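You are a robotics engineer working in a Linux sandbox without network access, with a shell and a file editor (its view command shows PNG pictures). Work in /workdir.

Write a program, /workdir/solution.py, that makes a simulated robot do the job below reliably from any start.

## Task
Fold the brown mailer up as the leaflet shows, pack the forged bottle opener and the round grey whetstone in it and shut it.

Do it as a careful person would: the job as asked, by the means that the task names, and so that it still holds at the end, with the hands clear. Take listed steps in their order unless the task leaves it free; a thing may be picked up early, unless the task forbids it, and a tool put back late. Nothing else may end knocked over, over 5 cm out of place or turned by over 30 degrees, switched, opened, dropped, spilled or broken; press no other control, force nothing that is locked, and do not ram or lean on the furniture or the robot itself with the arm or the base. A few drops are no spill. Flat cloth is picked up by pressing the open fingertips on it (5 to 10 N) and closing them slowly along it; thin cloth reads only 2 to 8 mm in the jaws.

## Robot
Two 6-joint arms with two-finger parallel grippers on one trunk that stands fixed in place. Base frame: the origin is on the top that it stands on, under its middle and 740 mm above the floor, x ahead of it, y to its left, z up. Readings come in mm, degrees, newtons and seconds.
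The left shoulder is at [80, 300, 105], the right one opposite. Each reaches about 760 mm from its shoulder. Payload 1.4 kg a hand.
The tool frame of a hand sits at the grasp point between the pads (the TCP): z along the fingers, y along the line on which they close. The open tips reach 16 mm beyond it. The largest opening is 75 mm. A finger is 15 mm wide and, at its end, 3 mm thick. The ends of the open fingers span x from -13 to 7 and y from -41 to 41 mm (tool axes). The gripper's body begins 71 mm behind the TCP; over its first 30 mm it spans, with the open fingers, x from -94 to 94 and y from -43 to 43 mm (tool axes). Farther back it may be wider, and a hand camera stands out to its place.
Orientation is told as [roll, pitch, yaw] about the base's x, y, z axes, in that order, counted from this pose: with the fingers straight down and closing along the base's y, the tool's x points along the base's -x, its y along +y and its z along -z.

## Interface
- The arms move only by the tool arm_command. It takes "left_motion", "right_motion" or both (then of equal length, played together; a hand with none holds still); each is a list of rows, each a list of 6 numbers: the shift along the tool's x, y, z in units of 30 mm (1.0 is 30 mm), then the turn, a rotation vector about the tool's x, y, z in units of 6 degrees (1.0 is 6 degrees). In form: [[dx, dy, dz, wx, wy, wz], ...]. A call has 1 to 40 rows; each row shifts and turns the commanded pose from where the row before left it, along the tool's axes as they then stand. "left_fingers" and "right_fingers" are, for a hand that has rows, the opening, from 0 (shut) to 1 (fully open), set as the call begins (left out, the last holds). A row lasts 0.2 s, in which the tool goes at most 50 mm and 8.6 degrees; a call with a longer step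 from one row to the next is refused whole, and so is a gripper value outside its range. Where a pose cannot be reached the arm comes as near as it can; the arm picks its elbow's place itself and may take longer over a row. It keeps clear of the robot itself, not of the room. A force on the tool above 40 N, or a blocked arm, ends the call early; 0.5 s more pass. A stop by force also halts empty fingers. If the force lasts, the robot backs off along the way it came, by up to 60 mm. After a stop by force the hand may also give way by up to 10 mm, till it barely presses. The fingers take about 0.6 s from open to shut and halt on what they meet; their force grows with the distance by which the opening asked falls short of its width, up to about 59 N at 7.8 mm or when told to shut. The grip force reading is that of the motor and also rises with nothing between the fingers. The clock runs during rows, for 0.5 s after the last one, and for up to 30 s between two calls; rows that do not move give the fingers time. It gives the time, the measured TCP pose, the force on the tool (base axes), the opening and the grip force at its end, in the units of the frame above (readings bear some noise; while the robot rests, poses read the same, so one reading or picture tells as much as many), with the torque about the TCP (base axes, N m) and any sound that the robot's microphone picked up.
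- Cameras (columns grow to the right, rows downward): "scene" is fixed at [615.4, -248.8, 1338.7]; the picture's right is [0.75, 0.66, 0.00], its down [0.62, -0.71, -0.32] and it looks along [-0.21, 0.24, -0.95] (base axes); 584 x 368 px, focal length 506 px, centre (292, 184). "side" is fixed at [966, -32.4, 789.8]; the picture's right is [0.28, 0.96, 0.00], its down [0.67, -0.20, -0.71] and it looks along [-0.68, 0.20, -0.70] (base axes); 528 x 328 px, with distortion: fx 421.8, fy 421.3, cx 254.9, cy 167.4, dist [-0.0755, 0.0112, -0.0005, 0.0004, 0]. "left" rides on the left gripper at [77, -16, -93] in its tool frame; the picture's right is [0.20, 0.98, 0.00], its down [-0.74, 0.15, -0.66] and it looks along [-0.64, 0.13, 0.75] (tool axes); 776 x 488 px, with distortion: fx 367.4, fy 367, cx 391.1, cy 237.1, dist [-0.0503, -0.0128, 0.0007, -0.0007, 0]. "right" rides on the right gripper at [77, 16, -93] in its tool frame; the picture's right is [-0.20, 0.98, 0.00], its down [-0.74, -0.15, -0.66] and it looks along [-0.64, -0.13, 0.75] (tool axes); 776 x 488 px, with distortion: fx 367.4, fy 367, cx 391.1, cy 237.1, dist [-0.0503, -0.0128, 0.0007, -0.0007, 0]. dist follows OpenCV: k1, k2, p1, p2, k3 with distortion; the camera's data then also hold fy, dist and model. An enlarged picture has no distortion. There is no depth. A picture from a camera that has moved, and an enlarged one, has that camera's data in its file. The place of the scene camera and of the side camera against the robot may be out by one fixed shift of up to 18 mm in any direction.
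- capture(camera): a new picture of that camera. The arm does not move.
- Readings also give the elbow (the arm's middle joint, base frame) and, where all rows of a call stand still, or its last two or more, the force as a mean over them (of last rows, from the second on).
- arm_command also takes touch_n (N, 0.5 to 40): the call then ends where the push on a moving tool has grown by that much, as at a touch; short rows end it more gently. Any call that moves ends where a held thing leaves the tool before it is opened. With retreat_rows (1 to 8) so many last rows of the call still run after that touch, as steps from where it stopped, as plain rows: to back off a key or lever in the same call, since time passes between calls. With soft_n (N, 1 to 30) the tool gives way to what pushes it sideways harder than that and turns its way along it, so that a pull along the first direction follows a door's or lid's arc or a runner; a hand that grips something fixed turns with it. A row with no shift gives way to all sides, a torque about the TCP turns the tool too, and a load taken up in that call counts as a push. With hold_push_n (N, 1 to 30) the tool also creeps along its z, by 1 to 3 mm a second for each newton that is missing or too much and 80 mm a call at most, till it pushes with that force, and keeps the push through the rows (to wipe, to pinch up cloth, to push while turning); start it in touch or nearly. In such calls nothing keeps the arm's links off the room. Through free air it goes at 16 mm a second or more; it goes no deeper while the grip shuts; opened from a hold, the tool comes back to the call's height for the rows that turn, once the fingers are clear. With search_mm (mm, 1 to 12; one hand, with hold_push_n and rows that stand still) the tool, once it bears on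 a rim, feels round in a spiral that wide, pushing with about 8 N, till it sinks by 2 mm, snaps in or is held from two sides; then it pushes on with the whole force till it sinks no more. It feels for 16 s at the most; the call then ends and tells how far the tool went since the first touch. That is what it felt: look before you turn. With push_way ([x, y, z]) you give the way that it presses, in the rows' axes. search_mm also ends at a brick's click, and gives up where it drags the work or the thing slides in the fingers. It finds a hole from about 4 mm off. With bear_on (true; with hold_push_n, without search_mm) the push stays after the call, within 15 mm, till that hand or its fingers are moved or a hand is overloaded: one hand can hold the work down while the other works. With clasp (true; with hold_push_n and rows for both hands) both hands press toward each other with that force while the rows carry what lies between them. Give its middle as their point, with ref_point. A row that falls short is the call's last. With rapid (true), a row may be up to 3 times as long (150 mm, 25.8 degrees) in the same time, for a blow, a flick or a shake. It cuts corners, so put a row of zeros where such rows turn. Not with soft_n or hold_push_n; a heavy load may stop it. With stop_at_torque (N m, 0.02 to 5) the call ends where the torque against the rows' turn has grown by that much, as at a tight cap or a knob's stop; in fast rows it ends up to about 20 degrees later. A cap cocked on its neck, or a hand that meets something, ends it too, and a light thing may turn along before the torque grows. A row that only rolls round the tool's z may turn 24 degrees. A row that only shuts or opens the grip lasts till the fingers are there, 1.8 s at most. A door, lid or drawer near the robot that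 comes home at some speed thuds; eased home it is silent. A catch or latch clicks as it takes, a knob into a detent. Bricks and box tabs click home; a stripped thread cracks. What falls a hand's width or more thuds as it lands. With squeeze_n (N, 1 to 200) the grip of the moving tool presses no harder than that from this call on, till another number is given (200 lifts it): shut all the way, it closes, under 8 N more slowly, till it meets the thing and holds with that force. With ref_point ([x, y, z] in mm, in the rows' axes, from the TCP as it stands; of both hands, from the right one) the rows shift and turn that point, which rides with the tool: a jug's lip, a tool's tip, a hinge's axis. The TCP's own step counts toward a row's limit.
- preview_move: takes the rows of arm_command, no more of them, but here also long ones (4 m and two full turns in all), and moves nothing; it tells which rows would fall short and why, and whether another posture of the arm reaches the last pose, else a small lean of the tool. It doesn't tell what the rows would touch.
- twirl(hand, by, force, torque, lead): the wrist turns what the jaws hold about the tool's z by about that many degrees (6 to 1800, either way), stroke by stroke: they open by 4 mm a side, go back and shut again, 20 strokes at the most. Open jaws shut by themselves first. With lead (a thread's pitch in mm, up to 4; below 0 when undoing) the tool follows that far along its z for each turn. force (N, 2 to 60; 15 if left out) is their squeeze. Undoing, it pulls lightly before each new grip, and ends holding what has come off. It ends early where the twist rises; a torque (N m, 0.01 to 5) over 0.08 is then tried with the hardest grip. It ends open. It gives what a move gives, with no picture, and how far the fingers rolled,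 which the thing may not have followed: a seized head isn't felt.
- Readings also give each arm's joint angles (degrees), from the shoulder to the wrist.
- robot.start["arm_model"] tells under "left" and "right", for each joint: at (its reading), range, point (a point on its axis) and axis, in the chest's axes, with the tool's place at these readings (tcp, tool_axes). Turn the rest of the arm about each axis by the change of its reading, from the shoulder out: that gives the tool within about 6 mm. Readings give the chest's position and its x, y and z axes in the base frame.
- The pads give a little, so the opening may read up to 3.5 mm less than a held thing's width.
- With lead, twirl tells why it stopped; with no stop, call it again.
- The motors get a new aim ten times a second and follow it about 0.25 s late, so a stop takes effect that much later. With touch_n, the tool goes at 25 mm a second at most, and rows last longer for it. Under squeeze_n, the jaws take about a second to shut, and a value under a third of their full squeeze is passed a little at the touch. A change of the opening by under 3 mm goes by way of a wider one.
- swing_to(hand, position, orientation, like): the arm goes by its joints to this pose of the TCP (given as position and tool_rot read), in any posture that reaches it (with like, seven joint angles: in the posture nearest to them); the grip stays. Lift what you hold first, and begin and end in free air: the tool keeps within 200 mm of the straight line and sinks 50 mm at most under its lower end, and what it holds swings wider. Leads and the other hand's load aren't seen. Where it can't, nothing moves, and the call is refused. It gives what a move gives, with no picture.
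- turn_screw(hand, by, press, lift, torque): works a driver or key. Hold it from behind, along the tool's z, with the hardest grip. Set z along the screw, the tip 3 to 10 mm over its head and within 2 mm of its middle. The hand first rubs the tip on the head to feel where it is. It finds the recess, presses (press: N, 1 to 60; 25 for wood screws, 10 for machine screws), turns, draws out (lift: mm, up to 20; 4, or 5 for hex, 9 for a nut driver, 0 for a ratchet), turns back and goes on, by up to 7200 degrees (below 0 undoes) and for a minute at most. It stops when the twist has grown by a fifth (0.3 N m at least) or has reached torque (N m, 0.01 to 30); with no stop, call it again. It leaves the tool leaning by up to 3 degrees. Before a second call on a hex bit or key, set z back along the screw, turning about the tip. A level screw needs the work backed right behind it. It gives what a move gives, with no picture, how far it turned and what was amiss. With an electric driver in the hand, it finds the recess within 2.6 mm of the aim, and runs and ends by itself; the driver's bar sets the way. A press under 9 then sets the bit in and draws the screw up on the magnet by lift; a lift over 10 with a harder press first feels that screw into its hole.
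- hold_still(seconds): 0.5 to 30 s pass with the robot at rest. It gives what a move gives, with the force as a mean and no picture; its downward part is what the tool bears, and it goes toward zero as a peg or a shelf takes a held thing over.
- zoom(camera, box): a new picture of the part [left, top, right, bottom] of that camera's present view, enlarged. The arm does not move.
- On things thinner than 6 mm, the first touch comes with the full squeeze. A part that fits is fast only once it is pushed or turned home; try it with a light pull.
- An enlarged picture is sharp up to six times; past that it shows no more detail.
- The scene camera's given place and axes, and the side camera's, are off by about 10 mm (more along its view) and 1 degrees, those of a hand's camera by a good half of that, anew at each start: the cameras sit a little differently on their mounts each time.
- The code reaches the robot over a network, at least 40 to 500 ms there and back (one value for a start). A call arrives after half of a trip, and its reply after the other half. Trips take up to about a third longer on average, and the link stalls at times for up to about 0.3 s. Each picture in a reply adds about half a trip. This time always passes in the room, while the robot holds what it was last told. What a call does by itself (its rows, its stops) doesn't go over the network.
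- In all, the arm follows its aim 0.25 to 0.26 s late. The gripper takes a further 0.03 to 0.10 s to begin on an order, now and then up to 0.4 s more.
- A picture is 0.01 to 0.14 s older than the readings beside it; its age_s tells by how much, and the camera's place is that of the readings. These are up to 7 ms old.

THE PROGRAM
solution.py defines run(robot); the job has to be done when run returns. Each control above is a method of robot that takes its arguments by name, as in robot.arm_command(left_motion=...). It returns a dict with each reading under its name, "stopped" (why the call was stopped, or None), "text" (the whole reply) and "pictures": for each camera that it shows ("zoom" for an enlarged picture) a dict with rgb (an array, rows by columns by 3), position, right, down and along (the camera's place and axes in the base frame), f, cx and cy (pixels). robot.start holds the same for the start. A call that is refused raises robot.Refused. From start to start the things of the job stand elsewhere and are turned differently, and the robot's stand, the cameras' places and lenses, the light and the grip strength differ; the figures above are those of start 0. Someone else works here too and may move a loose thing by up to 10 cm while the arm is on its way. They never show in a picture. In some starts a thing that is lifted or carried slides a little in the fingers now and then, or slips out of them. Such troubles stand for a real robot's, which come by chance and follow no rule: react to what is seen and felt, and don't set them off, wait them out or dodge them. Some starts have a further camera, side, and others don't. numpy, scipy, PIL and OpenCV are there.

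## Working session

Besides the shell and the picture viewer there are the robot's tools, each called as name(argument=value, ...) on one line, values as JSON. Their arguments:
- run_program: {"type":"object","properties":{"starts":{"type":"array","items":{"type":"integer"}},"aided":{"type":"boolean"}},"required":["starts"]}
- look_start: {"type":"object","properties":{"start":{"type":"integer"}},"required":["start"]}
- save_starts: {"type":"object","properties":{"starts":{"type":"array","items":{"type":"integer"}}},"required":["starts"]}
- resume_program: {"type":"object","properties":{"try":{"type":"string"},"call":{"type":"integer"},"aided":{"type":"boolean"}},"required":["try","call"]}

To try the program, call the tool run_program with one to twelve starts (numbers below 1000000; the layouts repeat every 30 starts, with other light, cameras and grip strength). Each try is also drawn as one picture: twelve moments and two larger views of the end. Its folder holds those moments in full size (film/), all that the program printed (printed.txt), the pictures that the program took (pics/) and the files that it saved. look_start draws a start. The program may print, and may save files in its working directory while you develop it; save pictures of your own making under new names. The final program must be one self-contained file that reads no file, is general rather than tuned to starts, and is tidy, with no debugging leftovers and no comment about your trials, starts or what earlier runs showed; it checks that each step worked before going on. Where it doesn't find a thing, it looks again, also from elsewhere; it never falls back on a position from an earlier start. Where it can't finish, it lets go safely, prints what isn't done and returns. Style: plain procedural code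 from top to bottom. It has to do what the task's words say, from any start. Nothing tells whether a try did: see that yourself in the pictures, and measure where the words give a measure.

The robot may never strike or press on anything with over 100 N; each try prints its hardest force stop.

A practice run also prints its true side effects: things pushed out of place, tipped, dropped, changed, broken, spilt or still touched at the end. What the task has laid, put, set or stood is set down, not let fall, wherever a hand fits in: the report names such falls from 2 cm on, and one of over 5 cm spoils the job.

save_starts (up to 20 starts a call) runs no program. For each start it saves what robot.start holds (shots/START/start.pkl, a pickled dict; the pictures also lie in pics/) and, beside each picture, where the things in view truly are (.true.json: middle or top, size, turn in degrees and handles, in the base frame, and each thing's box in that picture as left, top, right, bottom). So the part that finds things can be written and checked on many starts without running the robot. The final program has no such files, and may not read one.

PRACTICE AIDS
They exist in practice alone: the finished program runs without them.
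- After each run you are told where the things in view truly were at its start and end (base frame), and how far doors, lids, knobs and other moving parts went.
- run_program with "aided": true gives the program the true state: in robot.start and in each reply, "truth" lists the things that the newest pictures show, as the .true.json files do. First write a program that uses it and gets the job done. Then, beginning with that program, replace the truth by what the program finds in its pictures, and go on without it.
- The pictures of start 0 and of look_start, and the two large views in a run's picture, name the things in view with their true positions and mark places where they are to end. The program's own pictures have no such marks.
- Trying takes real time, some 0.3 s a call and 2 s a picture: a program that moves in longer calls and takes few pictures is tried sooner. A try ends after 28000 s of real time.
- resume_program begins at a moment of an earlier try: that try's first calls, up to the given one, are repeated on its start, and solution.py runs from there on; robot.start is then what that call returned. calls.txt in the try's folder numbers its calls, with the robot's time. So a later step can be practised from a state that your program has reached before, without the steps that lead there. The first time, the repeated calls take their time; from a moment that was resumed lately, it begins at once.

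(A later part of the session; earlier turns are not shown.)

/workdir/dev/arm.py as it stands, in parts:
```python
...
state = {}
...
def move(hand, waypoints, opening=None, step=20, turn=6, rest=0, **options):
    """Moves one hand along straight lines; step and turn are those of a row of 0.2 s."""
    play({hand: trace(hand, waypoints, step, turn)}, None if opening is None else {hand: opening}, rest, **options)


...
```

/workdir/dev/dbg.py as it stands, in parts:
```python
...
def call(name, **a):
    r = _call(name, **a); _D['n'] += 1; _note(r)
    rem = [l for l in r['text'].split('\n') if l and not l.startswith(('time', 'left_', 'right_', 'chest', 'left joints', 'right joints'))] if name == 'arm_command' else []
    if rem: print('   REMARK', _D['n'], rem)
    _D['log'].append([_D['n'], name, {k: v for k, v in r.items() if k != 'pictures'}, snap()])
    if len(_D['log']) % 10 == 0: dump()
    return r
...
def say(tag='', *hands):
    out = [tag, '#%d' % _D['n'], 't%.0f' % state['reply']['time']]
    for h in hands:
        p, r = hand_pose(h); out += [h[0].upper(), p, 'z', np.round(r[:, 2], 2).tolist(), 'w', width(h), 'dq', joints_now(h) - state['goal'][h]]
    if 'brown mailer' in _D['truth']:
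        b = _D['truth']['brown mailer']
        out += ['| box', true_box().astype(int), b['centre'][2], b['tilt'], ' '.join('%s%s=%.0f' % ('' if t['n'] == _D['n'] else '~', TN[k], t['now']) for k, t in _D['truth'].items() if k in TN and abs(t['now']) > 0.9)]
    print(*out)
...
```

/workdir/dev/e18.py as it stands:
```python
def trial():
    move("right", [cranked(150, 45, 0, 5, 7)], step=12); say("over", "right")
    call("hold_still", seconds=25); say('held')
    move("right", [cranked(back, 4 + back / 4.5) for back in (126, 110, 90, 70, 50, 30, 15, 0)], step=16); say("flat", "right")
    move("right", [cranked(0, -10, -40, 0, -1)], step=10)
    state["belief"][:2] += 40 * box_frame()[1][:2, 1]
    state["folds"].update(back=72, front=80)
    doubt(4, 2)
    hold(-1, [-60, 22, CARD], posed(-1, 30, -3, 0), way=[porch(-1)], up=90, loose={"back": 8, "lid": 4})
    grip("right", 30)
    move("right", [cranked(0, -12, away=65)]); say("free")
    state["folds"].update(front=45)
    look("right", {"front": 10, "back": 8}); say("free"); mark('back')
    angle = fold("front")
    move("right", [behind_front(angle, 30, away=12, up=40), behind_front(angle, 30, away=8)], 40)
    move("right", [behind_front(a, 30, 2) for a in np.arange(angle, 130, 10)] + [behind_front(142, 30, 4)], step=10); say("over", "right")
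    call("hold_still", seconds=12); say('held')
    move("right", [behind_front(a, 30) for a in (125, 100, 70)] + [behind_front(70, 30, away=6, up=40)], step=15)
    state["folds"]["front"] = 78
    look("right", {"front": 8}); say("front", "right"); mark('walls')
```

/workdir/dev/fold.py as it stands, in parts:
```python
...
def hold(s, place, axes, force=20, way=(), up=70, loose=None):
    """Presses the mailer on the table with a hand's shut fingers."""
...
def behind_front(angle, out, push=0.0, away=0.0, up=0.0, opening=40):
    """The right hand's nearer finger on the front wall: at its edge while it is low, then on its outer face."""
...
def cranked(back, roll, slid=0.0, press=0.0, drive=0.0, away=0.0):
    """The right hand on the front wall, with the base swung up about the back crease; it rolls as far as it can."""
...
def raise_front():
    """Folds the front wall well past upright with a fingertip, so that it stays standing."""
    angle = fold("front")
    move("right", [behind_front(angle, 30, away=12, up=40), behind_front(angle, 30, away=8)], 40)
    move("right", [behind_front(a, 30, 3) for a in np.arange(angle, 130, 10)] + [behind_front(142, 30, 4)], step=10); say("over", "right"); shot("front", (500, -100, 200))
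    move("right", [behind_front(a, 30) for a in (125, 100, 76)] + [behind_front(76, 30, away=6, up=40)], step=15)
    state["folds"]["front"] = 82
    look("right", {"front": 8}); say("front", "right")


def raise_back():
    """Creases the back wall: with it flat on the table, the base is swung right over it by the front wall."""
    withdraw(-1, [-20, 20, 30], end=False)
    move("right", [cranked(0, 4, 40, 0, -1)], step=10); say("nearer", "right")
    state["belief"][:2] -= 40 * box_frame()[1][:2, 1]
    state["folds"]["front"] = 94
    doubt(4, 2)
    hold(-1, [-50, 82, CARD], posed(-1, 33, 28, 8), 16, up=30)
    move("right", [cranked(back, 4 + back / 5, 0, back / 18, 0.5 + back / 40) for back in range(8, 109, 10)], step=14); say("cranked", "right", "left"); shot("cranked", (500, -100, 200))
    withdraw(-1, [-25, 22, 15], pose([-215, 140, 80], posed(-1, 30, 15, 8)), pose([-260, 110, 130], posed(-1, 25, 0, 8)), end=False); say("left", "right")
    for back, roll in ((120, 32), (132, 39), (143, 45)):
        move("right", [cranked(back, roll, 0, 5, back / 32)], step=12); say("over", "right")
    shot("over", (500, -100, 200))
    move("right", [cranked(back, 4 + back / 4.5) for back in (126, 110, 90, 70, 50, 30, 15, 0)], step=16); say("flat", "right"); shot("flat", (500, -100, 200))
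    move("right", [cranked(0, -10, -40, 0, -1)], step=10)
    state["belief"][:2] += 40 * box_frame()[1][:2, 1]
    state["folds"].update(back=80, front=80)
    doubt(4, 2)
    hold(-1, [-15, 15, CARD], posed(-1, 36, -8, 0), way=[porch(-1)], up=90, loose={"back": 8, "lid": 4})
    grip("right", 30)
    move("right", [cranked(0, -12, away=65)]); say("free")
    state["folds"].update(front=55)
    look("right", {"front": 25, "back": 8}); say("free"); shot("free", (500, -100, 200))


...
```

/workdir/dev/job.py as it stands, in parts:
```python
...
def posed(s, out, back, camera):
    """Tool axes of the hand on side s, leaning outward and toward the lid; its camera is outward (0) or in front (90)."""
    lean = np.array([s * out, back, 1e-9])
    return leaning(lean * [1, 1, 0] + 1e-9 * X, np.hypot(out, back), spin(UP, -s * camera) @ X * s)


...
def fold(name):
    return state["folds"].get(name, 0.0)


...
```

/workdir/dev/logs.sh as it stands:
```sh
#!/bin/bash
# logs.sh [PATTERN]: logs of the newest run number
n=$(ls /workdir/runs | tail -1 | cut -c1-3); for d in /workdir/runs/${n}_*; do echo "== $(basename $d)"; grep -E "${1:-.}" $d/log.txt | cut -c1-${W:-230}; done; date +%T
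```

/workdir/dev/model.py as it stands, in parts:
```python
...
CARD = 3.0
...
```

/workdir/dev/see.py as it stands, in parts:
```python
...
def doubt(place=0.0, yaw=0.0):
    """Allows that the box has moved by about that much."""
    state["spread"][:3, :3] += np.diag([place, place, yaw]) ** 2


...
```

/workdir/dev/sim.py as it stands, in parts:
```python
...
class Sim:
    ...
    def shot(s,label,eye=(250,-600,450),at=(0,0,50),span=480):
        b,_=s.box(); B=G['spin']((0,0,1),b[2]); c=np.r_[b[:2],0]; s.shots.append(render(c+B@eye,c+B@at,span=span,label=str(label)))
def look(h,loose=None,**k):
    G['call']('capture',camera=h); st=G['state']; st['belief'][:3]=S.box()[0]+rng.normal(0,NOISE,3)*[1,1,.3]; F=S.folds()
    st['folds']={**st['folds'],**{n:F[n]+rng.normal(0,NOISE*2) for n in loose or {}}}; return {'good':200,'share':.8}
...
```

```bash
cd /workdir; cat dev/sim.py dev/opt.py dev/selfc.py dev/sheet.py; ls runs | tail -8; ls runs/036_start26 start0 start0/pics
```

```text
"""My own rough replica (measured sizes, guessed card law) for checking motions: sim.py [x y yaw] [fold=deg ...]"""
import sys,os,time,pickle,numpy as np,cv2,mujoco
from scipy.spatial.transform import Rotation as Ro
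from scipy.spatial import ConvexHull
os.chdir('/workdir/tmp'); G={}
exec(compile(open(os.environ.get('SOL','/workdir/solution.py')).read(),'solution','exec'),G)
PANELS,NAMES,SIDE,FINGER,forward,inverse=[G[k] for k in('PANELS','NAMES','SIDE','FINGER','forward','inverse')]
sys.path.insert(0,'/workdir/dev'); import selfc; MARGIN=selfc.make(G)
R0=np.diag([-1.,1,-1]); MU=float(os.environ.get('MU',1.2)); KC=float(os.environ.get('KC',.7)); MT=float(os.environ.get('MT',.33))
def f(v): return ' '.join('%.6g'%x for x in np.ravel(v))
def bx(x0,x1,y0,y1,z0,z1): return np.array([(x,y,z) for x in(x0,x1) for y in(y0,y1) for z in(z0,z1)],float)
def cyl(a,b,r,n=10):
    a,b=np.array(a,float),np.array(b,float); d=(b-a)/np.linalg.norm(b-a); u=np.cross(d,[.3,.5,.8]); u/=np.linalg.norm(u); v=np.cross(d,u)
    return np.array([p+r*(np.cos(t)*u+np.sin(t)*v) for p in(a,b) for t in np.arange(n)*2*np.pi/n])
GEO={}; assets=[]
def geom(name,P,col,extra=''):
    GEO[name]=(P,col); assets.append(f'<mesh name="{name}" vertex="{f(P/1000)}"/>'); return f'<geom name="{name}" type="mesh" mesh="{name}" {extra}/>'
def inert(m,p=(0,0,0),i=1e-3): return f'<inertial mass="{m}" pos="{f(p)}" diaginertia="{i} {i} {i}"/>'
def arm(h):
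    s=SIDE[h]; c=(90,90,100) if s>0 else (110,90,70); E=f'contype="{2 if s>0 else 4}" conaffinity="{13 if s>0 else 11}" priority="1" friction="{MU} .005 .0001"'
    fl=np.radians([.33,.75,.5,.33,.5,.5])*[80,80,80,10,10,10]; dm=[5,5,5,1,1,1]
    J=lambda i,ax:f'<joint name="{h}{i}" axis="{f(ax)}" damping="{dm[i]}" frictionloss="{fl[i]}" armature="{.03 if i<3 else .005}" solreffriction=".004 1" solimpfriction=".99 .999 .001"/>'
    fo=252.24*np.array([-np.sin(np.radians(13.76)),0,np.cos(np.radians(13.76))]); fing=''
    for sd in(-1,1):
        S=G['finger_points'](0,sd); gs=''.join(geom(f'{h} finger{sd} {i}',np.r_[S[i],S[i+1]],c,E) for i in range(len(S)-1))+geom(f'{h} finger{sd} root',bx(-85,10,0,sd*26,-71,-57),c,E)
        fing+=f'<body name="{h}f{sd}" gravcomp="1">{inert(.07,i=1e-4)}<joint name="{h}f{sd}" type="slide" axis="0 {sd} 0" range="0 .0375" damping="30" armature=".3" solreflimit=".004 1"/>{gs}</body>'
    hand=geom(h+' rail',bx(-94,10,-43,43,-92,-71),c,E)+geom(h+' motor',cyl((-44,0,-90),(-44,0,-195),30),c,E)+geom(h+' camera',bx(70,104,-16*s-17,-16*s+17,-122,-86),c,E)+geom(h+' stalk',cyl((-20,0,-122),(80,-16*s,-112),9,6),c,E)
    return f'''<body gravcomp="1" pos="{f([.06,.3*s,.105])}">{inert(.5)}{J(0,(0,0,-s))}{geom(h+' base',cyl((0,0,-100),(0,0,35),50),c,'contype="0" conaffinity="9"')}
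<body gravcomp="1" pos=".02 0 0">{inert(1.4,(0,0,.13),.01)}{J(1,(0,1,0))}{geom(h+' upper',cyl((0,0,0),(0,0,290),40),(200,200,200),E)}
<body gravcomp="1" pos="0 0 .264">{inert(1,fo/2000,.006)}{J(2,(0,1,0))}{geom(h+' fore',cyl((-50,0,0),fo*1.1,33),(200,200,200),E)}
<body gravcomp="1" pos="{f(fo/1000)}">{inert(.45,(0,0,.05))}{J(3,(0,1,0))}{geom(h+' wrist',cyl((0,0,-20),(0,0,74),36),c,E)}{geom(h+' wrist motor',cyl((-100,0,74),(30,0,74),30),c,E)}
<body gravcomp="1" pos="0 0 .074">{inert(.35)}{J(4,(-s,0,0))}
<body gravcomp="1">{inert(.1)}{J(5,(0,0,-s))}<body name="{h}" gravcomp="1" pos=".0441 0 .1659">{inert(.6,(-.03,0,-.1))}{hand}{fing}</body></body></body></body></body></body></body>'''
def panel(n,origin):
    par,(px,py),(dx,dy),out=PANELS[n]; o=np.array([px,py,1.5]) if par else np.array([0,0,1.5]); out=np.array(out,float)
    P=np.array([(x,y,z) for x,y in out for z in(0,3)])-o; a=ConvexHull(out).volume
    j=f'<joint name="{n}" axis="{dy} {-dx} 0" stiffness="{KC*hl(n)/1000}" damping="{.06*KC*hl(n)/1000}" armature="2e-5" frictionloss="{.13*KC*hl(n)/1000}" range="-12 {160 if n[-4:-1] in ("ear","ing") else 140}" solreffriction=".004 1" solimpfriction=".99 .999 .001" solreflimit=".004 1"/>' if par else '<freejoint name="box"/>'
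    col=(215,165,110) if n[:3] in('bas','lid','out') else (225,140,90) if 'ear' in n or 'wing' in n else (195,170,120)
    return f'<body name="{n}" pos="{f((o-origin)/1000)}">{j}{geom(n,P,col,f"""mass="{a*8e-7}" contype="1" conaffinity="15" """)}'+''.join(panel(k,o) for k in NAMES if PANELS[k][0]==n)+'</body>'
def hl(n): return {'fro':190,'bac':190,'lid':175,'tuc':165,'out':105,'top':99,'inn':98,'win':92}[n[:3]] if 'ear' not in n else 53
THINGS=[('opener',bx(-66,66,-9,9,-8.5,8.5),(50,50,50)),('stone',cyl((0,0,-8.5),(0,0,8.5),27.5,14),(170,170,170))]
body=arm('left')+arm('right')+panel('base',np.zeros(3))+''.join(f'<body name="{n}" pos="{-.3} {.2*i-.1} .009"><freejoint name="{n}"/>{geom(n,P,c,"""mass=".1" contype="1" conaffinity="15" """)}</body>' for i,(n,P,c) in enumerate(THINGS))
post=geom('post',cyl((10,0,4),(10,0,25),55),(60,60,90),'contype="8" conaffinity="7"')+geom('pole',cyl((10,0,25),(10,0,700),16),(60,60,90),'contype="8" conaffinity="7"')
act=''.join(f'<position name="{h}{i}" joint="{h}{i}" kp="{80 if i<3 else 10}"/>' for h in SIDE for i in range(6))+''.join(f'<position name="{h}f" joint="{h}f1" kp="30000" forcerange="-100 100"/>' for h in SIDE)
ex=''.join(f'<exclude body1="{a}" body2="{b}"/>' for t in'+-' for a,b in(('outer'+t,'inner'+t),('base','inner'+t)))
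m=mujoco.MjModel.from_xml_string(f'''<mujoco><option timestep=".002" integrator="implicitfast" cone="elliptic" impratio="10"/><default><geom friction="{MT} .005 .0001" solref=".004 1" solimp=".95 .99 .001"/></default>
<asset>{''.join(assets)}</asset><worldbody><geom name="table" type="plane" size="2 2 .1" contype="8" conaffinity="7"/>{post}{body}</worldbody><contact>{ex}</contact>
<equality>{''.join(f'<joint joint1="{h}f1" joint2="{h}f-1" solref=".004 1" solimp=".99 .999 .001"/>' for h in SIDE)}</equality><actuator>{act}</actuator></mujoco>''')
d=mujoco.MjData(m); QA={h:[m.joint(f'{h}{i}').qposadr[0] for i in range(6)] for h in SIDE}; HI=[m.joint(n).qposadr[0] for n in NAMES[1:]]
FACES={}
for n,(P,c) in GEO.items():
    H=ConvexHull(P); F={}
    for s_,e in zip(H.simplices,H.equations): F.setdefault(tuple(np.round(e,3)),set()).update(s_)
    FACES[n]=[(np.array(e[:3]),list(i)) for e,i in F.items()]
def render(eye,at,size=(400,280),span=420,label=''):
    eye,at=np.array(eye,float),np.array(at,float); a=at-eye; D=np.linalg.norm(a); a/=D; r=np.cross(a,[0,0,1]); r/=np.linalg.norm(r); M=np.stack([r,np.cross(a,r),a]); W,H=size; fo=W*D/span
    im=np.full((H,W,3),235,np.uint8); Z=np.zeros((H,W))
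    for n,(P,c) in GEO.items():
        b=m.geom(n).bodyid[0]; R=d.xmat[b].reshape(3,3); Q=(P@R.T+d.xpos[b]*1000-eye)@M.T
        if Q[:,2].min()<50: continue
        U=Q[:,:2]/Q[:,2:]*fo+[W/2,H/2]
        for nn,i in FACES[n]:
            N=M@R@nn; k=N@Q[i[0]]
            if k>=0: continue
            x0,y0=np.maximum(U[i].min(0).astype(int)-1,0); x1,y1=np.minimum(U[i].max(0).astype(int)+2,[W,H])
            if x1<=x0 or y1<=y0: continue
            mk=np.zeros((y1-y0,x1-x0),np.uint8); hull=cv2.convexHull(np.round((U[i]-[x0,y0])*16).astype(np.int32)); cv2.fillConvexPoly(mk,hull,1,8,4); cv2.polylines(mk,[hull],True,2,1,8,4)
            iz=np.minimum((N[0]*(np.arange(x0,x1)-W/2)[None]/fo+N[1]*(np.arange(y0,y1)-H/2)[:,None]/fo+N[2])/k,1/Q[i,2].min())
            ok=(mk>0)&(iz>Z[y0:y1,x0:x1]); Z[y0:y1,x0:x1][ok]=iz[ok]; sh=.65+.35*abs((R@nn)@[.3,.4,.87])
            im[y0:y1,x0:x1][ok]=(np.array(c[::-1])*sh*np.where(mk[ok]==2,.6,1)[:,None]).astype(np.uint8)
    cv2.putText(im,label,(4,16),0,.5,(0,0,200),1); return im
class Sim:
    class Refused(Exception): pass
    def __init__(s,box,folds={}):
        s.cmd={}; s.open={h:.0375 for h in SIDE}; s.sq={h:59 for h in SIDE}; f0=np.array([folds.get(n,0.) for n in NAMES[1:]]); s.rest=np.maximum(f0-7,0); s.shots=[]; s.latched={}; s.hits={}
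        for h in SIDE:
            q=np.array([0,24.8,75,80,90,0.]); d.qpos[QA[h]]=np.radians(q-[0,0,0,0,90,0]); s.cmd[h]=forward(h,q)
            for sd in(1,-1): d.joint(f'{h}f{sd}').qpos=.0375
        s.q={h:d.qpos[QA[h]].copy() for h in SIDE}; d.qpos[HI]=np.radians(f0)
        d.joint('box').qpos=[box[0]/1000,box[1]/1000,.0015,np.cos(np.radians(box[2]/2)),0,0,np.sin(np.radians(box[2]/2))]; mujoco.mj_forward(m,d); s.start=s.reply()
    def folds(s): return dict(zip(NAMES[1:],np.degrees(d.qpos[HI])))
    def box(s): R=d.body('base').xmat.reshape(3,3); return np.r_[d.body('base').xpos[:2]*1000,np.degrees(np.arctan2(R[1,0],R[0,0]))],np.degrees(np.arccos(min(R[2,2],1)))
    def reply(s):
        r={'time':d.time,'stopped':None,'text':'','pictures':{}}
        for h in SIDE:
            r[h+'_position']=d.body(h).xpos*1000; r[h+'_tool_rot']=Ro.from_matrix(d.body(h).xmat.reshape(3,3)@R0).as_euler('xyz',degrees=True)
            r[h+'_joint angles']=np.insert(np.degrees(d.qpos[QA[h]])+[0,0,0,0,90,0],2,0); r[h+'_width']=round(max(d.joint(h+'f1').qpos[0]*2000,0),1); r[h+'_grip_force']=0
        b,t=s.box(); F=s.folds()
        r['truth']=[{'name':'brown mailer','centre':[*b[:2],round(d.body('base').xpos[2]*1000)],'yaw':b[2],'tilt':round(t)}]+[{'name':k,'now':F[v]} for k,v in G['TN'].items()]
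        return r
    def tick(s,goal):
        for h in SIDE:
            s.q[h]+=(goal[h]-s.q[h])*.12; i=m.actuator(h+'0').id; d.ctrl[i:i+6]=s.q[h]; a=m.actuator(h+'f'); c=d.ctrl[a.id] if d.time else .0375
            d.ctrl[a.id]=c+np.clip((s.open[h] or -.004)-c,-.0012,.0012); a.forcerange=[-2*s.sq[h],100]
        th=np.degrees(d.qpos[HI]); want=.6*th-8; s.rest=np.maximum(s.rest,want*.8); s.rest+=np.maximum(want-s.rest,0)*.02/3
        for t in'+-':
            ii=[NAMES.index(k+t)-1 for k in('outer','top','inner')]; P=d.body('inner'+t); e=d.body('base').xmat.reshape(3,3).T@(P.xpos+P.xmat.reshape(3,3)@[float(t+'.0564'),0,0]-d.body('base').xpos)*1000
            if t not in s.latched and abs(e[0])>89 and abs(e[0])<96 and e[2]<4.5 and th[ii[2]]>40:
                s.latched[t]=ii; G['print']('   SIM click',t)
                for i in ii: m.joint(NAMES[i+1]).stiffness=5
        for ii in s.latched.values(): s.rest[ii]=90
        m.qpos_spring[HI]=np.radians(s.rest); mujoco.mj_step(m,d,10)
        for i,c in enumerate(d.contact):
            a,b=m.geom(c.geom1).name,m.geom(c.geom2).name; ra,rb=a.startswith(('left','right')),b.startswith(('left','right'))
            if ra or rb:
                if not ra: a,b=b,a
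                F=np.zeros(6); mujoco.mj_contactForce(m,d,i,F)
                if F[0]>.05: k=(a,b); s.hits[k]=max(s.hits.get(k,0),F[0])
    def run(s,T):
        goal={h:np.radians(inverse(h,*s.cmd[h])[0]-[0,0,0,0,90,0]) for h in SIDE}; old=getattr(s,'goal',goal); n=int(round(T/.02))
        for i in range(n): s.tick({h:old[h]+(goal[h]-old[h])*min((i+1)/10,1) for h in SIDE})
        s.goal=goal
    def arm_command(s,**k):
        s.hits={}; s.run(.2); worst=(99,'')
        for h in SIDE:
            if h+'_fingers' in k: s.open[h]=k[h+'_fingers']*.0375
            if 'squeeze_n' in k and h+'_motion' in k: s.sq[h]=min(k['squeeze_n'],59)
        for i in range(len(k.get('left_motion') or k['right_motion'])):
            for h in SIDE:
                if h+'_motion' in k: r=np.array(k[h+'_motion'][i]); p,R=s.cmd[h]; s.cmd[h]=(p+R@r[:3]*30,R@Ro.from_rotvec(np.radians(r[3:]*6)).as_matrix())
            s.run(.2); worst=min(worst,MARGIN(*[inverse(h,*s.cmd[h])[0] for h in SIDE]))
        if worst[0]<15: G['print']('   SIM SELF %.0f %s'%worst)
        s.run(.7 if 'squeeze_n' not in k else 2)
        bad={f'{a}/{b}':round(float(v),1) for(a,b),v in s.hits.items() if 'finger' not in a or b.startswith(('left','right','po')) or (b=='table' and a[-1]!='0') or os.environ.get('ALL')}
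        if bad: G['print']('   SIM HIT',bad)
        return s.reply()
    def hold_still(s,seconds): s.run(seconds); return s.reply()
    def capture(s,camera): s.run(.2); return {'text':''}
    def shot(s,label,eye=(250,-600,450),at=(0,0,50),span=480):
        b,_=s.box(); B=G['spin']((0,0,1),b[2]); c=np.r_[b[:2],0]; s.shots.append(render(c+B@eye,c+B@at,span=span,label=str(label)))
def look(h,loose=None,**k):
    G['call']('capture',camera=h); st=G['state']; st['belief'][:3]=S.box()[0]+rng.normal(0,NOISE,3)*[1,1,.3]; F=S.folds()
    st['folds']={**st['folds'],**{n:F[n]+rng.normal(0,NOISE*2) for n in loose or {}}}; return {'good':200,'share':.8}
if __name__=='__main__':
    a=[x for x in sys.argv[1:] if '=' not in x]; NOISE=float(os.environ.get('NOISE',0)); rng=np.random.default_rng(int(os.environ.get('SEED',0)))
    F={}
    for x in sys.argv[1:]:
        if '=' in x: k,v=x.split('='); F.update({n:float(v) for n in NAMES if n==k or n[:-1]==k.replace('_',' ') or n==k.replace('_',' ')})
    S=Sim([float(x) for x in a],F); G.update(look=look,picture=lambda c:None,find_blank=lambda *a:(S.box()[0],.8),find_mount=lambda h:True,shot=S.shot,BLOB=None,SIM=S,dump=lambda:0); t=time.time(); G['run'](S)
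    print(open('log.txt').read(),'sim %.0f s, real %.0f s'%(d.time,time.time()-t))
    if S.shots:
        c=3 if len(S.shots)<=9 else 4; I=S.shots+[S.shots[0]*0]*(-len(S.shots)%c); cv2.imwrite('s.png',np.vstack([np.hstack(I[i:i+c]) for i in range(0,len(I),c)]))
"""search for hand orientations (right hand; the left is its mirror)"""
exec(open('/workdir/dev/clear.py').read())
import sys; sys.path.insert(0,'/workdir/dev'); import selfc; M=selfc.make(globals())
from scipy.optimize import differential_evolution
_P={}
def pts(w):
    if w not in _P:
        H=hand_points('right',w); rng=np.random.default_rng(0); P=[];L=[]
        for k,v in H.items():
            n={'f':450,'r':350,'m':120,'c':160}[k[0]]; v=v[rng.permutation(len(v))[:n]] if k[0]!='f' else np.r_[v[v[:,2]>-20][::3],v[v[:,2]<=-20][rng.permutation((v[:,2]<=-20).sum())[:n]]]
            P.append(v); L+=[k]*len(v)
        _P[w]=np.vstack(P),np.array(L)
    return _P[w]
def qof(hand,place,A,point=TIP):
    c,F=box_frame(); return inverse(hand,c+F@(place-A@point),F@A)
def rate(st,A,other=None,why=False):
    P,L=pts(st.get('w',0)); point=st.get('point',TIP); Q=(P-point)@A.T+st['at']; s=16-P[:,2]; need=1+.11*s; ok=s>=st.get('skip',12); out={}
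    if 'T' not in st: st['T']=panel_frames(st['folds'])
    T,S=st['T']; i=np.argmin((Q[:,2]/need)[ok]); out[L[ok][i]+'/table']=(Q[:,2]/need)[ok][i]; hits=0
    for j,n in enumerate(NAMES):
        if n in st.get('free',()): continue
        q=(Q-S[j])@T[j]; m=ok&(abs(q[:,2]-1.5)<1.5+2*need)&inside(n,q[:,:2],30)
        if n in st.get('pads',()): m&=np.char.str_len(L)!=3; m|=ok&(L=='cam')&(abs(q[:,2]-1.5)<30)
        if m.any():
            r=pdist(n,q[m])/need[m]; i=r.argmin(); hits+=(r<.5).sum(); out[L[m][i]+'/'+n]=r[i]
    q,room=qof('right',st['at'],A,point); out['reach']=room/6; m=M(np.array(ALOFT,float) if other is None else other,q); out['self '+m[1]]=m[0]/12
    if why: return ' '.join('%s=%.1f'%kv for kv in sorted(out.items(),key=lambda t:t[1])[:3])
    v=np.minimum(list(out.values()),2); return v.min()-.003*hits+.03*(v-2).sum()
def search(stations,other=None,vary=False,bounds=((-20,62),(-45,30),(-90,150)),iters=18):
    ts=np.linspace(0,1,len(stations))
    def ori(x,t): return posed(1,*(x[:3]+t*(x[3:]-x[:3]) if vary else x))
    f=lambda x:-min(rate(st,ori(x,t),other) for st,t in zip(stations,ts))+(1e-3*abs(x[3:]-x[:3]).sum() if vary else 0)
    r=differential_evolution(f,list(bounds)*(2 if vary else 1),popsize=10,maxiter=iters,seed=1,polish=False,tol=0); print('best %.2f'%-r.fun,r.x.round())
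    for st,t in zip(stations,ts): print('   ',st['at'],rate(st,ori(r.x,t),other,True))
    return r.x
def mirror_q(at,A,point=TIP): return qof('right',np.array(at,float),A,point)[0]
def face(name,folds,x,y,off=3): state['folds']={}; return on_panel(name,folds,x,y,off)[0]
"""margin to the controller's own-body check, from a capsule fit to previews"""
import pickle,numpy as np
def make(G):
    about,SIDE,UPPER,FORE,WRIST,TOOL,FB=[G[k] for k in('about','SIDE','UPPER','FORE','WRIST','TOOL','FORE_BEND')]
    x=pickle.load(open('/workdir/tmp/caps.pkl','rb')); N='base plate link1 upper fore wrist wmotor motor railA railB fingA fingB cam stalk post pole'.split(); Lk=[0,0,1,2,3,4,4,6,6,6,6,6,6,6,-1,-1]
    hand=N[5:14]; mov=N[4:14]
    PB=[((h,a),(h,b)) for h in SIDE for a in hand for b in N[:4]]+[((h,a),(h,b)) for h in SIDE for a in mov for b in N[14:]]+[(('right',a),('left',b)) for a in mov for b in mov]
    ix=lambda k:N.index(k[1])+(16 if k[0]=='right' else 0); I=np.array([[ix(a),ix(b)] for a,b in PB]); r=np.r_[x[:,6],x[:,6]]
    def ends(hand,q):
        s,q=SIDE[hand],np.radians(q); a,b,c=q[1],q[1]+q[2]-FB,q[1]+q[2]+q[3]; sw=about(2,-s*q[0]); o=np.array([60,300*s,105.]); sh=o+sw@[20,0,0]
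        Ra,Rb,Rc=sw@about(1,a),sw@about(1,b),sw@about(1,c); el=sh+Ra[:,2]*UPPER; w1=el+Rb[:,2]*FORE; w2=w1+Rc[:,2]*WRIST; Ry=Rc@about(0,-s*(q[4]-np.pi/2)); Rt=Ry@about(2,-s*q[5]); M=np.diag([1,-s,1.])
        F=[(o,M),(o,sw@M),(sh,Ra@M),(w1,Rb@M),(w2,Rc@M),(w2,Ry@M),(w2+Rt@TOOL,Rt@M),(np.zeros(3),M)]
        return np.array([[F[l][0]+F[l][1]@p[k:k+3] for k in(0,3)] for l,p in zip(Lk,x)])
    def margin(ql,qr):
        E=np.r_[ends('left',ql),ends('right',qr)]; a,b,c,d=E[I[:,0],0],E[I[:,0],1],E[I[:,1],0],E[I[:,1],1]
        u,v,w=b-a,d-c,a-c; A,B,C,D,Ee=[np.sum(p*q,-1) for p,q in((u,u),(u,v),(v,v),(u,w),(v,w))]
        s=np.clip((B*Ee-C*D)/(A*C-B*B+1e-9),0,1); t=np.clip((B*s+Ee)/(C+1e-9),0,1); s=np.clip((B*t-D)/(A+1e-9),0,1)
        m=np.linalg.norm(w+s[:,None]*u-t[:,None]*v,axis=-1)-r[I[:,0]]-r[I[:,1]]; i=m.argmin()
        return m[i],'%s %s/%s %s'%(*PB[i][0],*PB[i][1])
    return margin
import sys,cv2,numpy as np,glob,os
# usage: sheet.py out cols width files...
out,cols,w=sys.argv[1],int(sys.argv[2]),int(sys.argv[3])
ims=[]
for f in sys.argv[4:]:
    im=cv2.imread(f); h=int(w*0.63); im=cv2.resize(im,(w,h),interpolation=cv2.INTER_AREA if im.shape[1]>w else cv2.INTER_CUBIC)
    cv2.putText(im,os.path.basename(f)[:-4],(4,16),0,0.55,(0,255,255),2); ims.append(im)
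while len(ims)%cols: ims.append(ims[0]*0)
cv2.imwrite(out,np.vstack([np.hstack(ims[i:i+cols]) for i in range(0,len(ims),cols)]))
030_start28
030_start3
031_start26
032_start26
033_start26
034_start26
035_start26
036_start26
runs/036_start26:
calls.txt
film
film.png
fit_139.jpg
fit_142.jpg
fit_145.jpg
fit_147.jpg
fit_151.jpg
fit_155.jpg
fit_158.jpg
fit_161.jpg
fit_163.jpg
fit_167.jpg
log.pkl
log.txt
pics
printed.txt
solution.py

start0:
pics

start0/pics:
000_left.json
000_left.png
000_right.json
000_right.png
000_scene.json
000_scene.png
000_side.json
000_side.png
```

```bash
cd /workdir; python3 - <<'E'
s=open('dev/fold.py').read()
s=s.replace('''    move("right", [behind_front(a, 30, 3) for a in np.arange(angle, 130, 10)] + [behind_front(142, 30, 4)], step=10); say("over", "right"); shot("front", (500, -100, 200))
    move("right", [behind_front(a, 30) for a in (125, 100, 76)] + [behind_front(76, 30, away=6, up=40)], step=15)
    state["folds"]["front"] = 82
''','''    move("right", [behind_front(a, 30, 2) for a in np.arange(angle, 130, 10)] + [behind_front(142, 30, 4)], step=10); say("over", "right"); shot("front", (500, -100, 200))
    call("hold_still", seconds=12)
    move("right", [behind_front(a, 30) for a in (125, 100, 70)] + [behind_front(70, 30, away=6, up=40)], step=15)
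    state["folds"]["front"] = 78
''')
s=s.replace('''    shot("over", (500, -100, 200))
    move("right", [cranked(back, 4 + back / 4.5)''','''    move("right", [cranked(150, 45, 0, 5, 7)], step=12); say("over", "right")
    call("hold_still", seconds=25)
    move("right", [cranked(back, 4 + back / 4.5)''')
s=s.replace('''    state["folds"].update(back=80, front=80)
    doubt(4, 2)
    hold(-1, [-15, 15, CARD], posed(-1, 36, -8, 0),''','''    state["folds"].update(back=72, front=80)
    doubt(4, 2)
    hold(-1, [-60, 22, CARD], posed(-1, 30, -3, 0),''')
s=s.replace('''    state["folds"].update(front=55)
    look("right", {"front": 25, "back": 8})''','''    state["folds"].update(front=45)
    look("right", {"front": 10, "back": 8})''')
open('dev/fold.py','w').write(s)
E
python3 dev/build.py e19 035_start26:walls
```

```text
035_start26 call 135 capture
```

resume_program(try="035_start26", call=135, aided=true)

```text
start 26: the program ran to its end; ended at 301 s after 32 calls; force stops 0; side effects: none; picture: runs/037_start26/film.png
truly, at the start (base frame, mm): brown mailer middle [181.0, 28.0, 2.0], turned 66.0 degrees; forged bottle opener middle [218.0, -428.0, 9.0], turned -115.0 degrees; brown mailer inside top [177.0, 30.0, 3.0], turned 66.0 degrees; round grey whetstone middle [204.0, 360.0, 9.0], turned 132.0 degrees; brown mailer right inner wall middle [260.0, 204.0, 2.0], turned to 0.0 degrees (shut 90.0, open 0.0); brown mailer right wall top middle [247.0, 175.0, 2.0], turned to 0.0 degrees (shut 90.0, open 0.0); brown mailer right front ear middle [302.0, 103.0, 2.0], turned to -0.0 degrees (shut 90.0, open 0.0); brown mailer right outer wall middle [233.0, 145.0, 2.0], turned to -0.0 degrees (shut 90.0, open 0.0); brown mailer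 right back ear middle [155.0, 169.0, 2.0], turned to 0.0 degrees (shut 90.0, open 0.0); brown mailer front wall middle [255.0, -5.0, 2.0], turned to -0.0 degrees (shut 90.0, open 0.0); brown mailer right lid wing middle [77.0, 194.0, 2.0], turned to 0.0 degrees (shut 90.0, open 0.0); brown mailer left front ear middle [206.0, -112.0, 2.0], turned to -0.0 degrees (shut 90.0, open 0.0); brown mailer left inner wall middle [101.0, -148.0, 2.0], turned to 0.0 degrees (shut 90.0, open 0.0); brown mailer back wall middle [106.0, 62.0, 2.0], turned to -0.0 degrees (shut 90.0, open 0.0); brown mailer left wall top middle [115.0, -118.0, 2.0], turned to 0.0 degrees (shut 90.0, open 0.0); brown mailer left outer wall middle [128.0, -89.0, 2.0], turned to -0.0 degrees (shut 90.0, open 0.0)
truly, at the end (base frame, mm): brown mailer middle [249.0, 4.0, 2.0], turned -89.0 degrees; forged bottle opener middle [218.0, -428.0, 9.0], turned -115.0 degrees; brown mailer inside top [253.0, 4.0, 3.0], turned -89.0 degrees; round grey whetstone middle [204.0, 360.0, 9.0], turned 132.0 degrees; brown mailer right inner wall middle [254.0, -189.0, 2.0], turned to 0.0 degrees (shut 90.0, open 0.0); brown mailer left inner wall middle [244.0, 197.0, 2.0], turned to 0.0 degrees (shut 90.0, open 0.0); brown mailer left wall top middle [244.0, 164.0, 2.0], turned to 0.2 degrees (shut 90.0, open 0.0); brown mailer right wall top middle [253.0, -157.0, 2.0], turned to 0.5 degrees (shut 90.0, open 0.0); brown mailer left lid wing middle [328.0, 114.0, 108.0], turned to 0.3 degrees (shut 90.0, open 0.0); brown mailer right front ear middle [211.0, -97.0, 35.0], turned to 78.3 degrees (shut 90.0, open 0.0); brown mailer left front ear middle [206.0, 102.0, 35.0], turned to 78.9 degrees (shut 90.0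, open 0.0); brown mailer left outer wall middle [245.0, 132.0, 2.0], turned to 0.1 degrees (shut 90.0, open 0.0); brown mailer right outer wall middle [252.0, -124.0, 2.0], turned to 0.0 degrees (shut 90.0, open 0.0); brown mailer right lid wing middle [334.0, -103.0, 108.0], turned to 0.2 degrees (shut 90.0, open 0.0); brown mailer left back ear middle [284.0, 104.0, 35.0], turned to 78.0 degrees (shut 90.0, open 0.0); brown mailer right back ear middle [290.0, -95.0, 35.0], turned to 77.0 degrees (shut 90.0, open 0.0)
truly, parts that move: brown mailer right inner wall turns from 90 (shut) to 0 (open) degrees: 0 at the start, 0 to 0 on the way, 0 at the end; brown mailer right wall top turns from 90 (shut) to 0 (open) degrees: 0 at the start, 0 to 0.5 on the way, 0.5 at the end; brown mailer right front ear turns from 90 (shut) to 0 (open) degrees: -0 at the start, -1.3 to 139.7 on the way, 78.3 at the end; brown mailer right outer wall turns from 90 (shut) to 0 (open) degrees: -0 at the start, -0 to -0 on the way, 0 at the end; brown mailer right back ear turns from 90 (shut) to 0 (open) degrees: 0 at the start, 0 to 137.6 on the way, 77 at the end; brown mailer front wall turns from 90 (shut) to 0 (open) degrees: -0 at the start, -0 to 80.3 on the way, 70.8 at the end; brown mailer right lid wing turns from 90 (shut) to 0 (open) degrees: 0 at the start, 0 to 0.2 on the way, 0.2 at the end; brown mailer left front ear turns from 90 (shut) to 0 (open) degrees: -0 at the start, -1.3 to 141 on the way, 78.9 at the end
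```

```bash
cd /workdir; W=250 dev/logs.sh
```

```text
== 037_start26
   look left 139 good 207 0.72 chg [-0.4 -0.  -1.1 -1.  -3.9 -0.7] box [246.4   2.5 -89.9] dq [ 0.7 -0.   1.3 -1.3  1.7  0.7] 
   look right 142 good 309 0.57 chg [ 1.5  0.2 -0.6 -3.7  3.5  1. ] box [245.2  -0.4 -89.5] dq [-0.9  0.1  0.9  0.2 -0.   1.9] front=82(1) front ear+=0(1)
swept #143 t244 R [ 72.5 -34.3  26.8] z [-0.74, 0.19, -0.64] w 0.2 dq [-0.3 -0.5  0.4  0.4 -0.8 -0.3] | box [248   2 -88] 2.0 0 front=72 front ear+=140 back=71 front ear-=-1
   look right 145 good 370 0.66 chg [ 0.3 -0.1  0.4  0.4 -0.7 -0.6] box [245.2  -0.3 -89.6] dq [-0.9 -0.   1.   0.3 -0.   1.5] front=78(3) front ear+=82(2)
ear #145 t246 R [156.8 -34.9  51.3] z [-0.71, 0.2, -0.68] w 0.2 dq [-0.3 -0.  -0.2  0.5 -0.2 -1.1] | box [248   2 -88] 2.0 0 front=72 front ear+=78 back=71 front ear-=-1
   look right 147 good 362 0.75 chg [ 0.3 -0.  -0.4  1.7  1.7  3.1] box [244.7   0.  -89.6] dq [-1.2 -0.6  0.9  0.5 -0.1  1.6] back=72(1) back ear+=-0(1)
swept #148 t256 R [71.9 38.4 31.3] z [-0.68, 0.43, -0.59] w 0.2 dq [-0.4  0.1  0.2 -1.  -0.2  0.2] | box [248   2 -88] 2.0 0 front=72 front ear+=78 back=70 front ear-=-1 back ear+=138
   look right 150 good 319 0.82 chg [-0.3 -0.   0.5 -1.  -1.9 -1.1] box [244.6   0.1 -89.6] dq [-0.9 -0.5  1.1  0.7 -0.   1.3] back=71(1) back ear+=80(1)
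ear #150 t258 R [156.   35.9  52.8] z [-0.81, 0.22, -0.54] w 0.2 dq [-0.3 -0.1 -0.   0.7 -0.  -1. ] | box [248   2 -88] 2.0 0 front=72 front ear+=78 back=70 front ear-=-1 back ear+=77
MARK ears+ 151
   look right 154 good 231 0.67 chg [-0.8 -1.2  0.3  0.6  1.4 -3.3] box [242.6  -2.5 -89.9] dq [-1.2  0.2  0.6  1.9 -0.1  1.1] 
   look left 157 good 281 0.54 chg [ 1.3 -1.1 -0.4  6.6  2.1  2.8] box [241.7   1.  -90.1] dq [ 1.1 -0.3  1.  -1.7  0.6  0.8] front=79(1) front ear-=-1(1)
swept #158 t280 L [-71.8 -35.3  28.9] z [0.74, 0.19, -0.65] w 0.0 dq [ 0.  -0.5 -0.2  1.2 -0.3 -0. ] | box [249   3 -89] 2.0 0 front=71 front ear+=78 back=70 front ear-=141 back ear+=77
   look left 160 good 322 0.65 chg [-0.3 -0.  -0.1  0.8 -0.7  0.7] box [242.    0.9 -90. ] dq [ 1.4 -0.3  1.  -1.6  0.6  1.1] front=75(2) front ear-=81(2)
ear #160 t282 L [-155.9  -36.2   53.8] z [0.71, 0.2, -0.68] w 0.0 dq [-0.3 -0.2 -0.3  0.6  0.  -0.7] | box [249   4 -89] 2.0 0 front=71 front ear+=78 back=70 front ear-=79 back ear+=77
   look left 162 good 332 0.82 chg [ 0.  -0.1  0.7 -1.1  1.9  4. ] box [241.1   1.1 -90.2] dq [ 1.1 -1.   0.8 -1.3  0.4  1.3] back=71(2) back ear-=-0(0)
swept #163 t292 L [-72.4  38.9  32.1] z [0.68, 0.43, -0.6] w 0.0 dq [-0.4 -0.2 -0.4  0.5 -0.1 -0.3] | box [249   4 -89] 2.0 0 front=71 front ear+=78 back=74 front ear-=79 back ear+=77 back ear-=139
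   look left 165 good 233 0.77 chg [-0.6  0.2 -0.4  1.  -2.  -1.5] box [240.9   1.3 -90.2] dq [ 1.4 -0.9  1.  -1.   0.6  1.1] back=75(1) back ear-=79(1)
ear #165 t295 L [-155.4   37.3   54.3] z [0.81, 0.22, -0.55] w 0.0 dq [-0.1 -0.4 -0.3  0.8  0.2 -0.5] | box [249   4 -89] 2.0 0 front=71 front ear+=78 back=74 front ear-=79 back ear+=77 back ear-=78
MARK ears- 166
MARK ears 167
18:57:03
```

View /workdir/runs/037_start26/film.png

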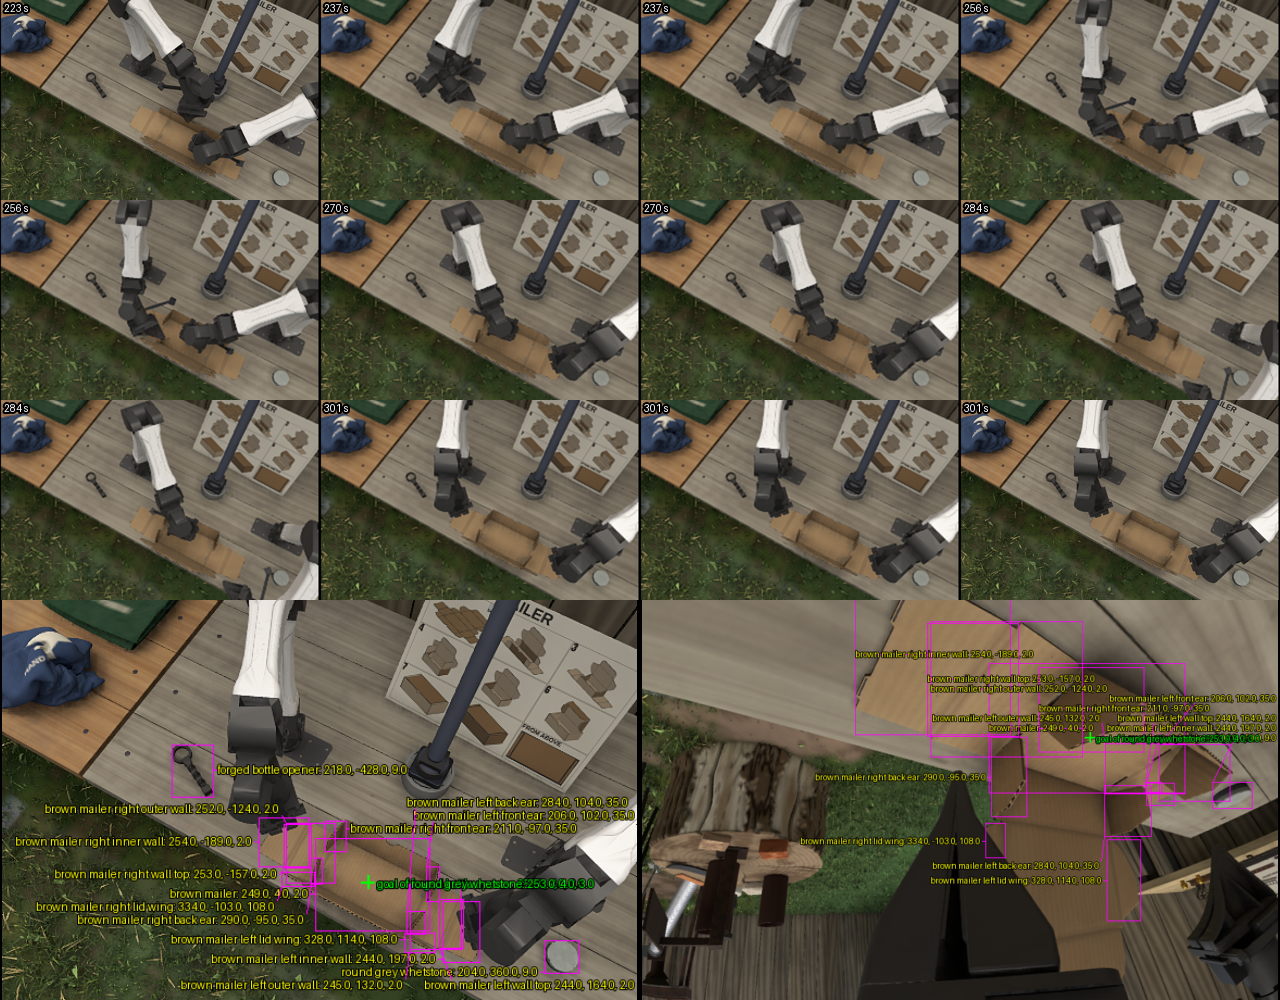

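```bash
cd /workdir; python3 dev/sheet.py tmp/a.png 2 700 runs/037_start26/fit_150.jpg runs/037_start26/fit_154.jpg runs/037_start26/fit_160.jpg runs/037_start26/fit_165.jpg
```

```text
(no output)
```

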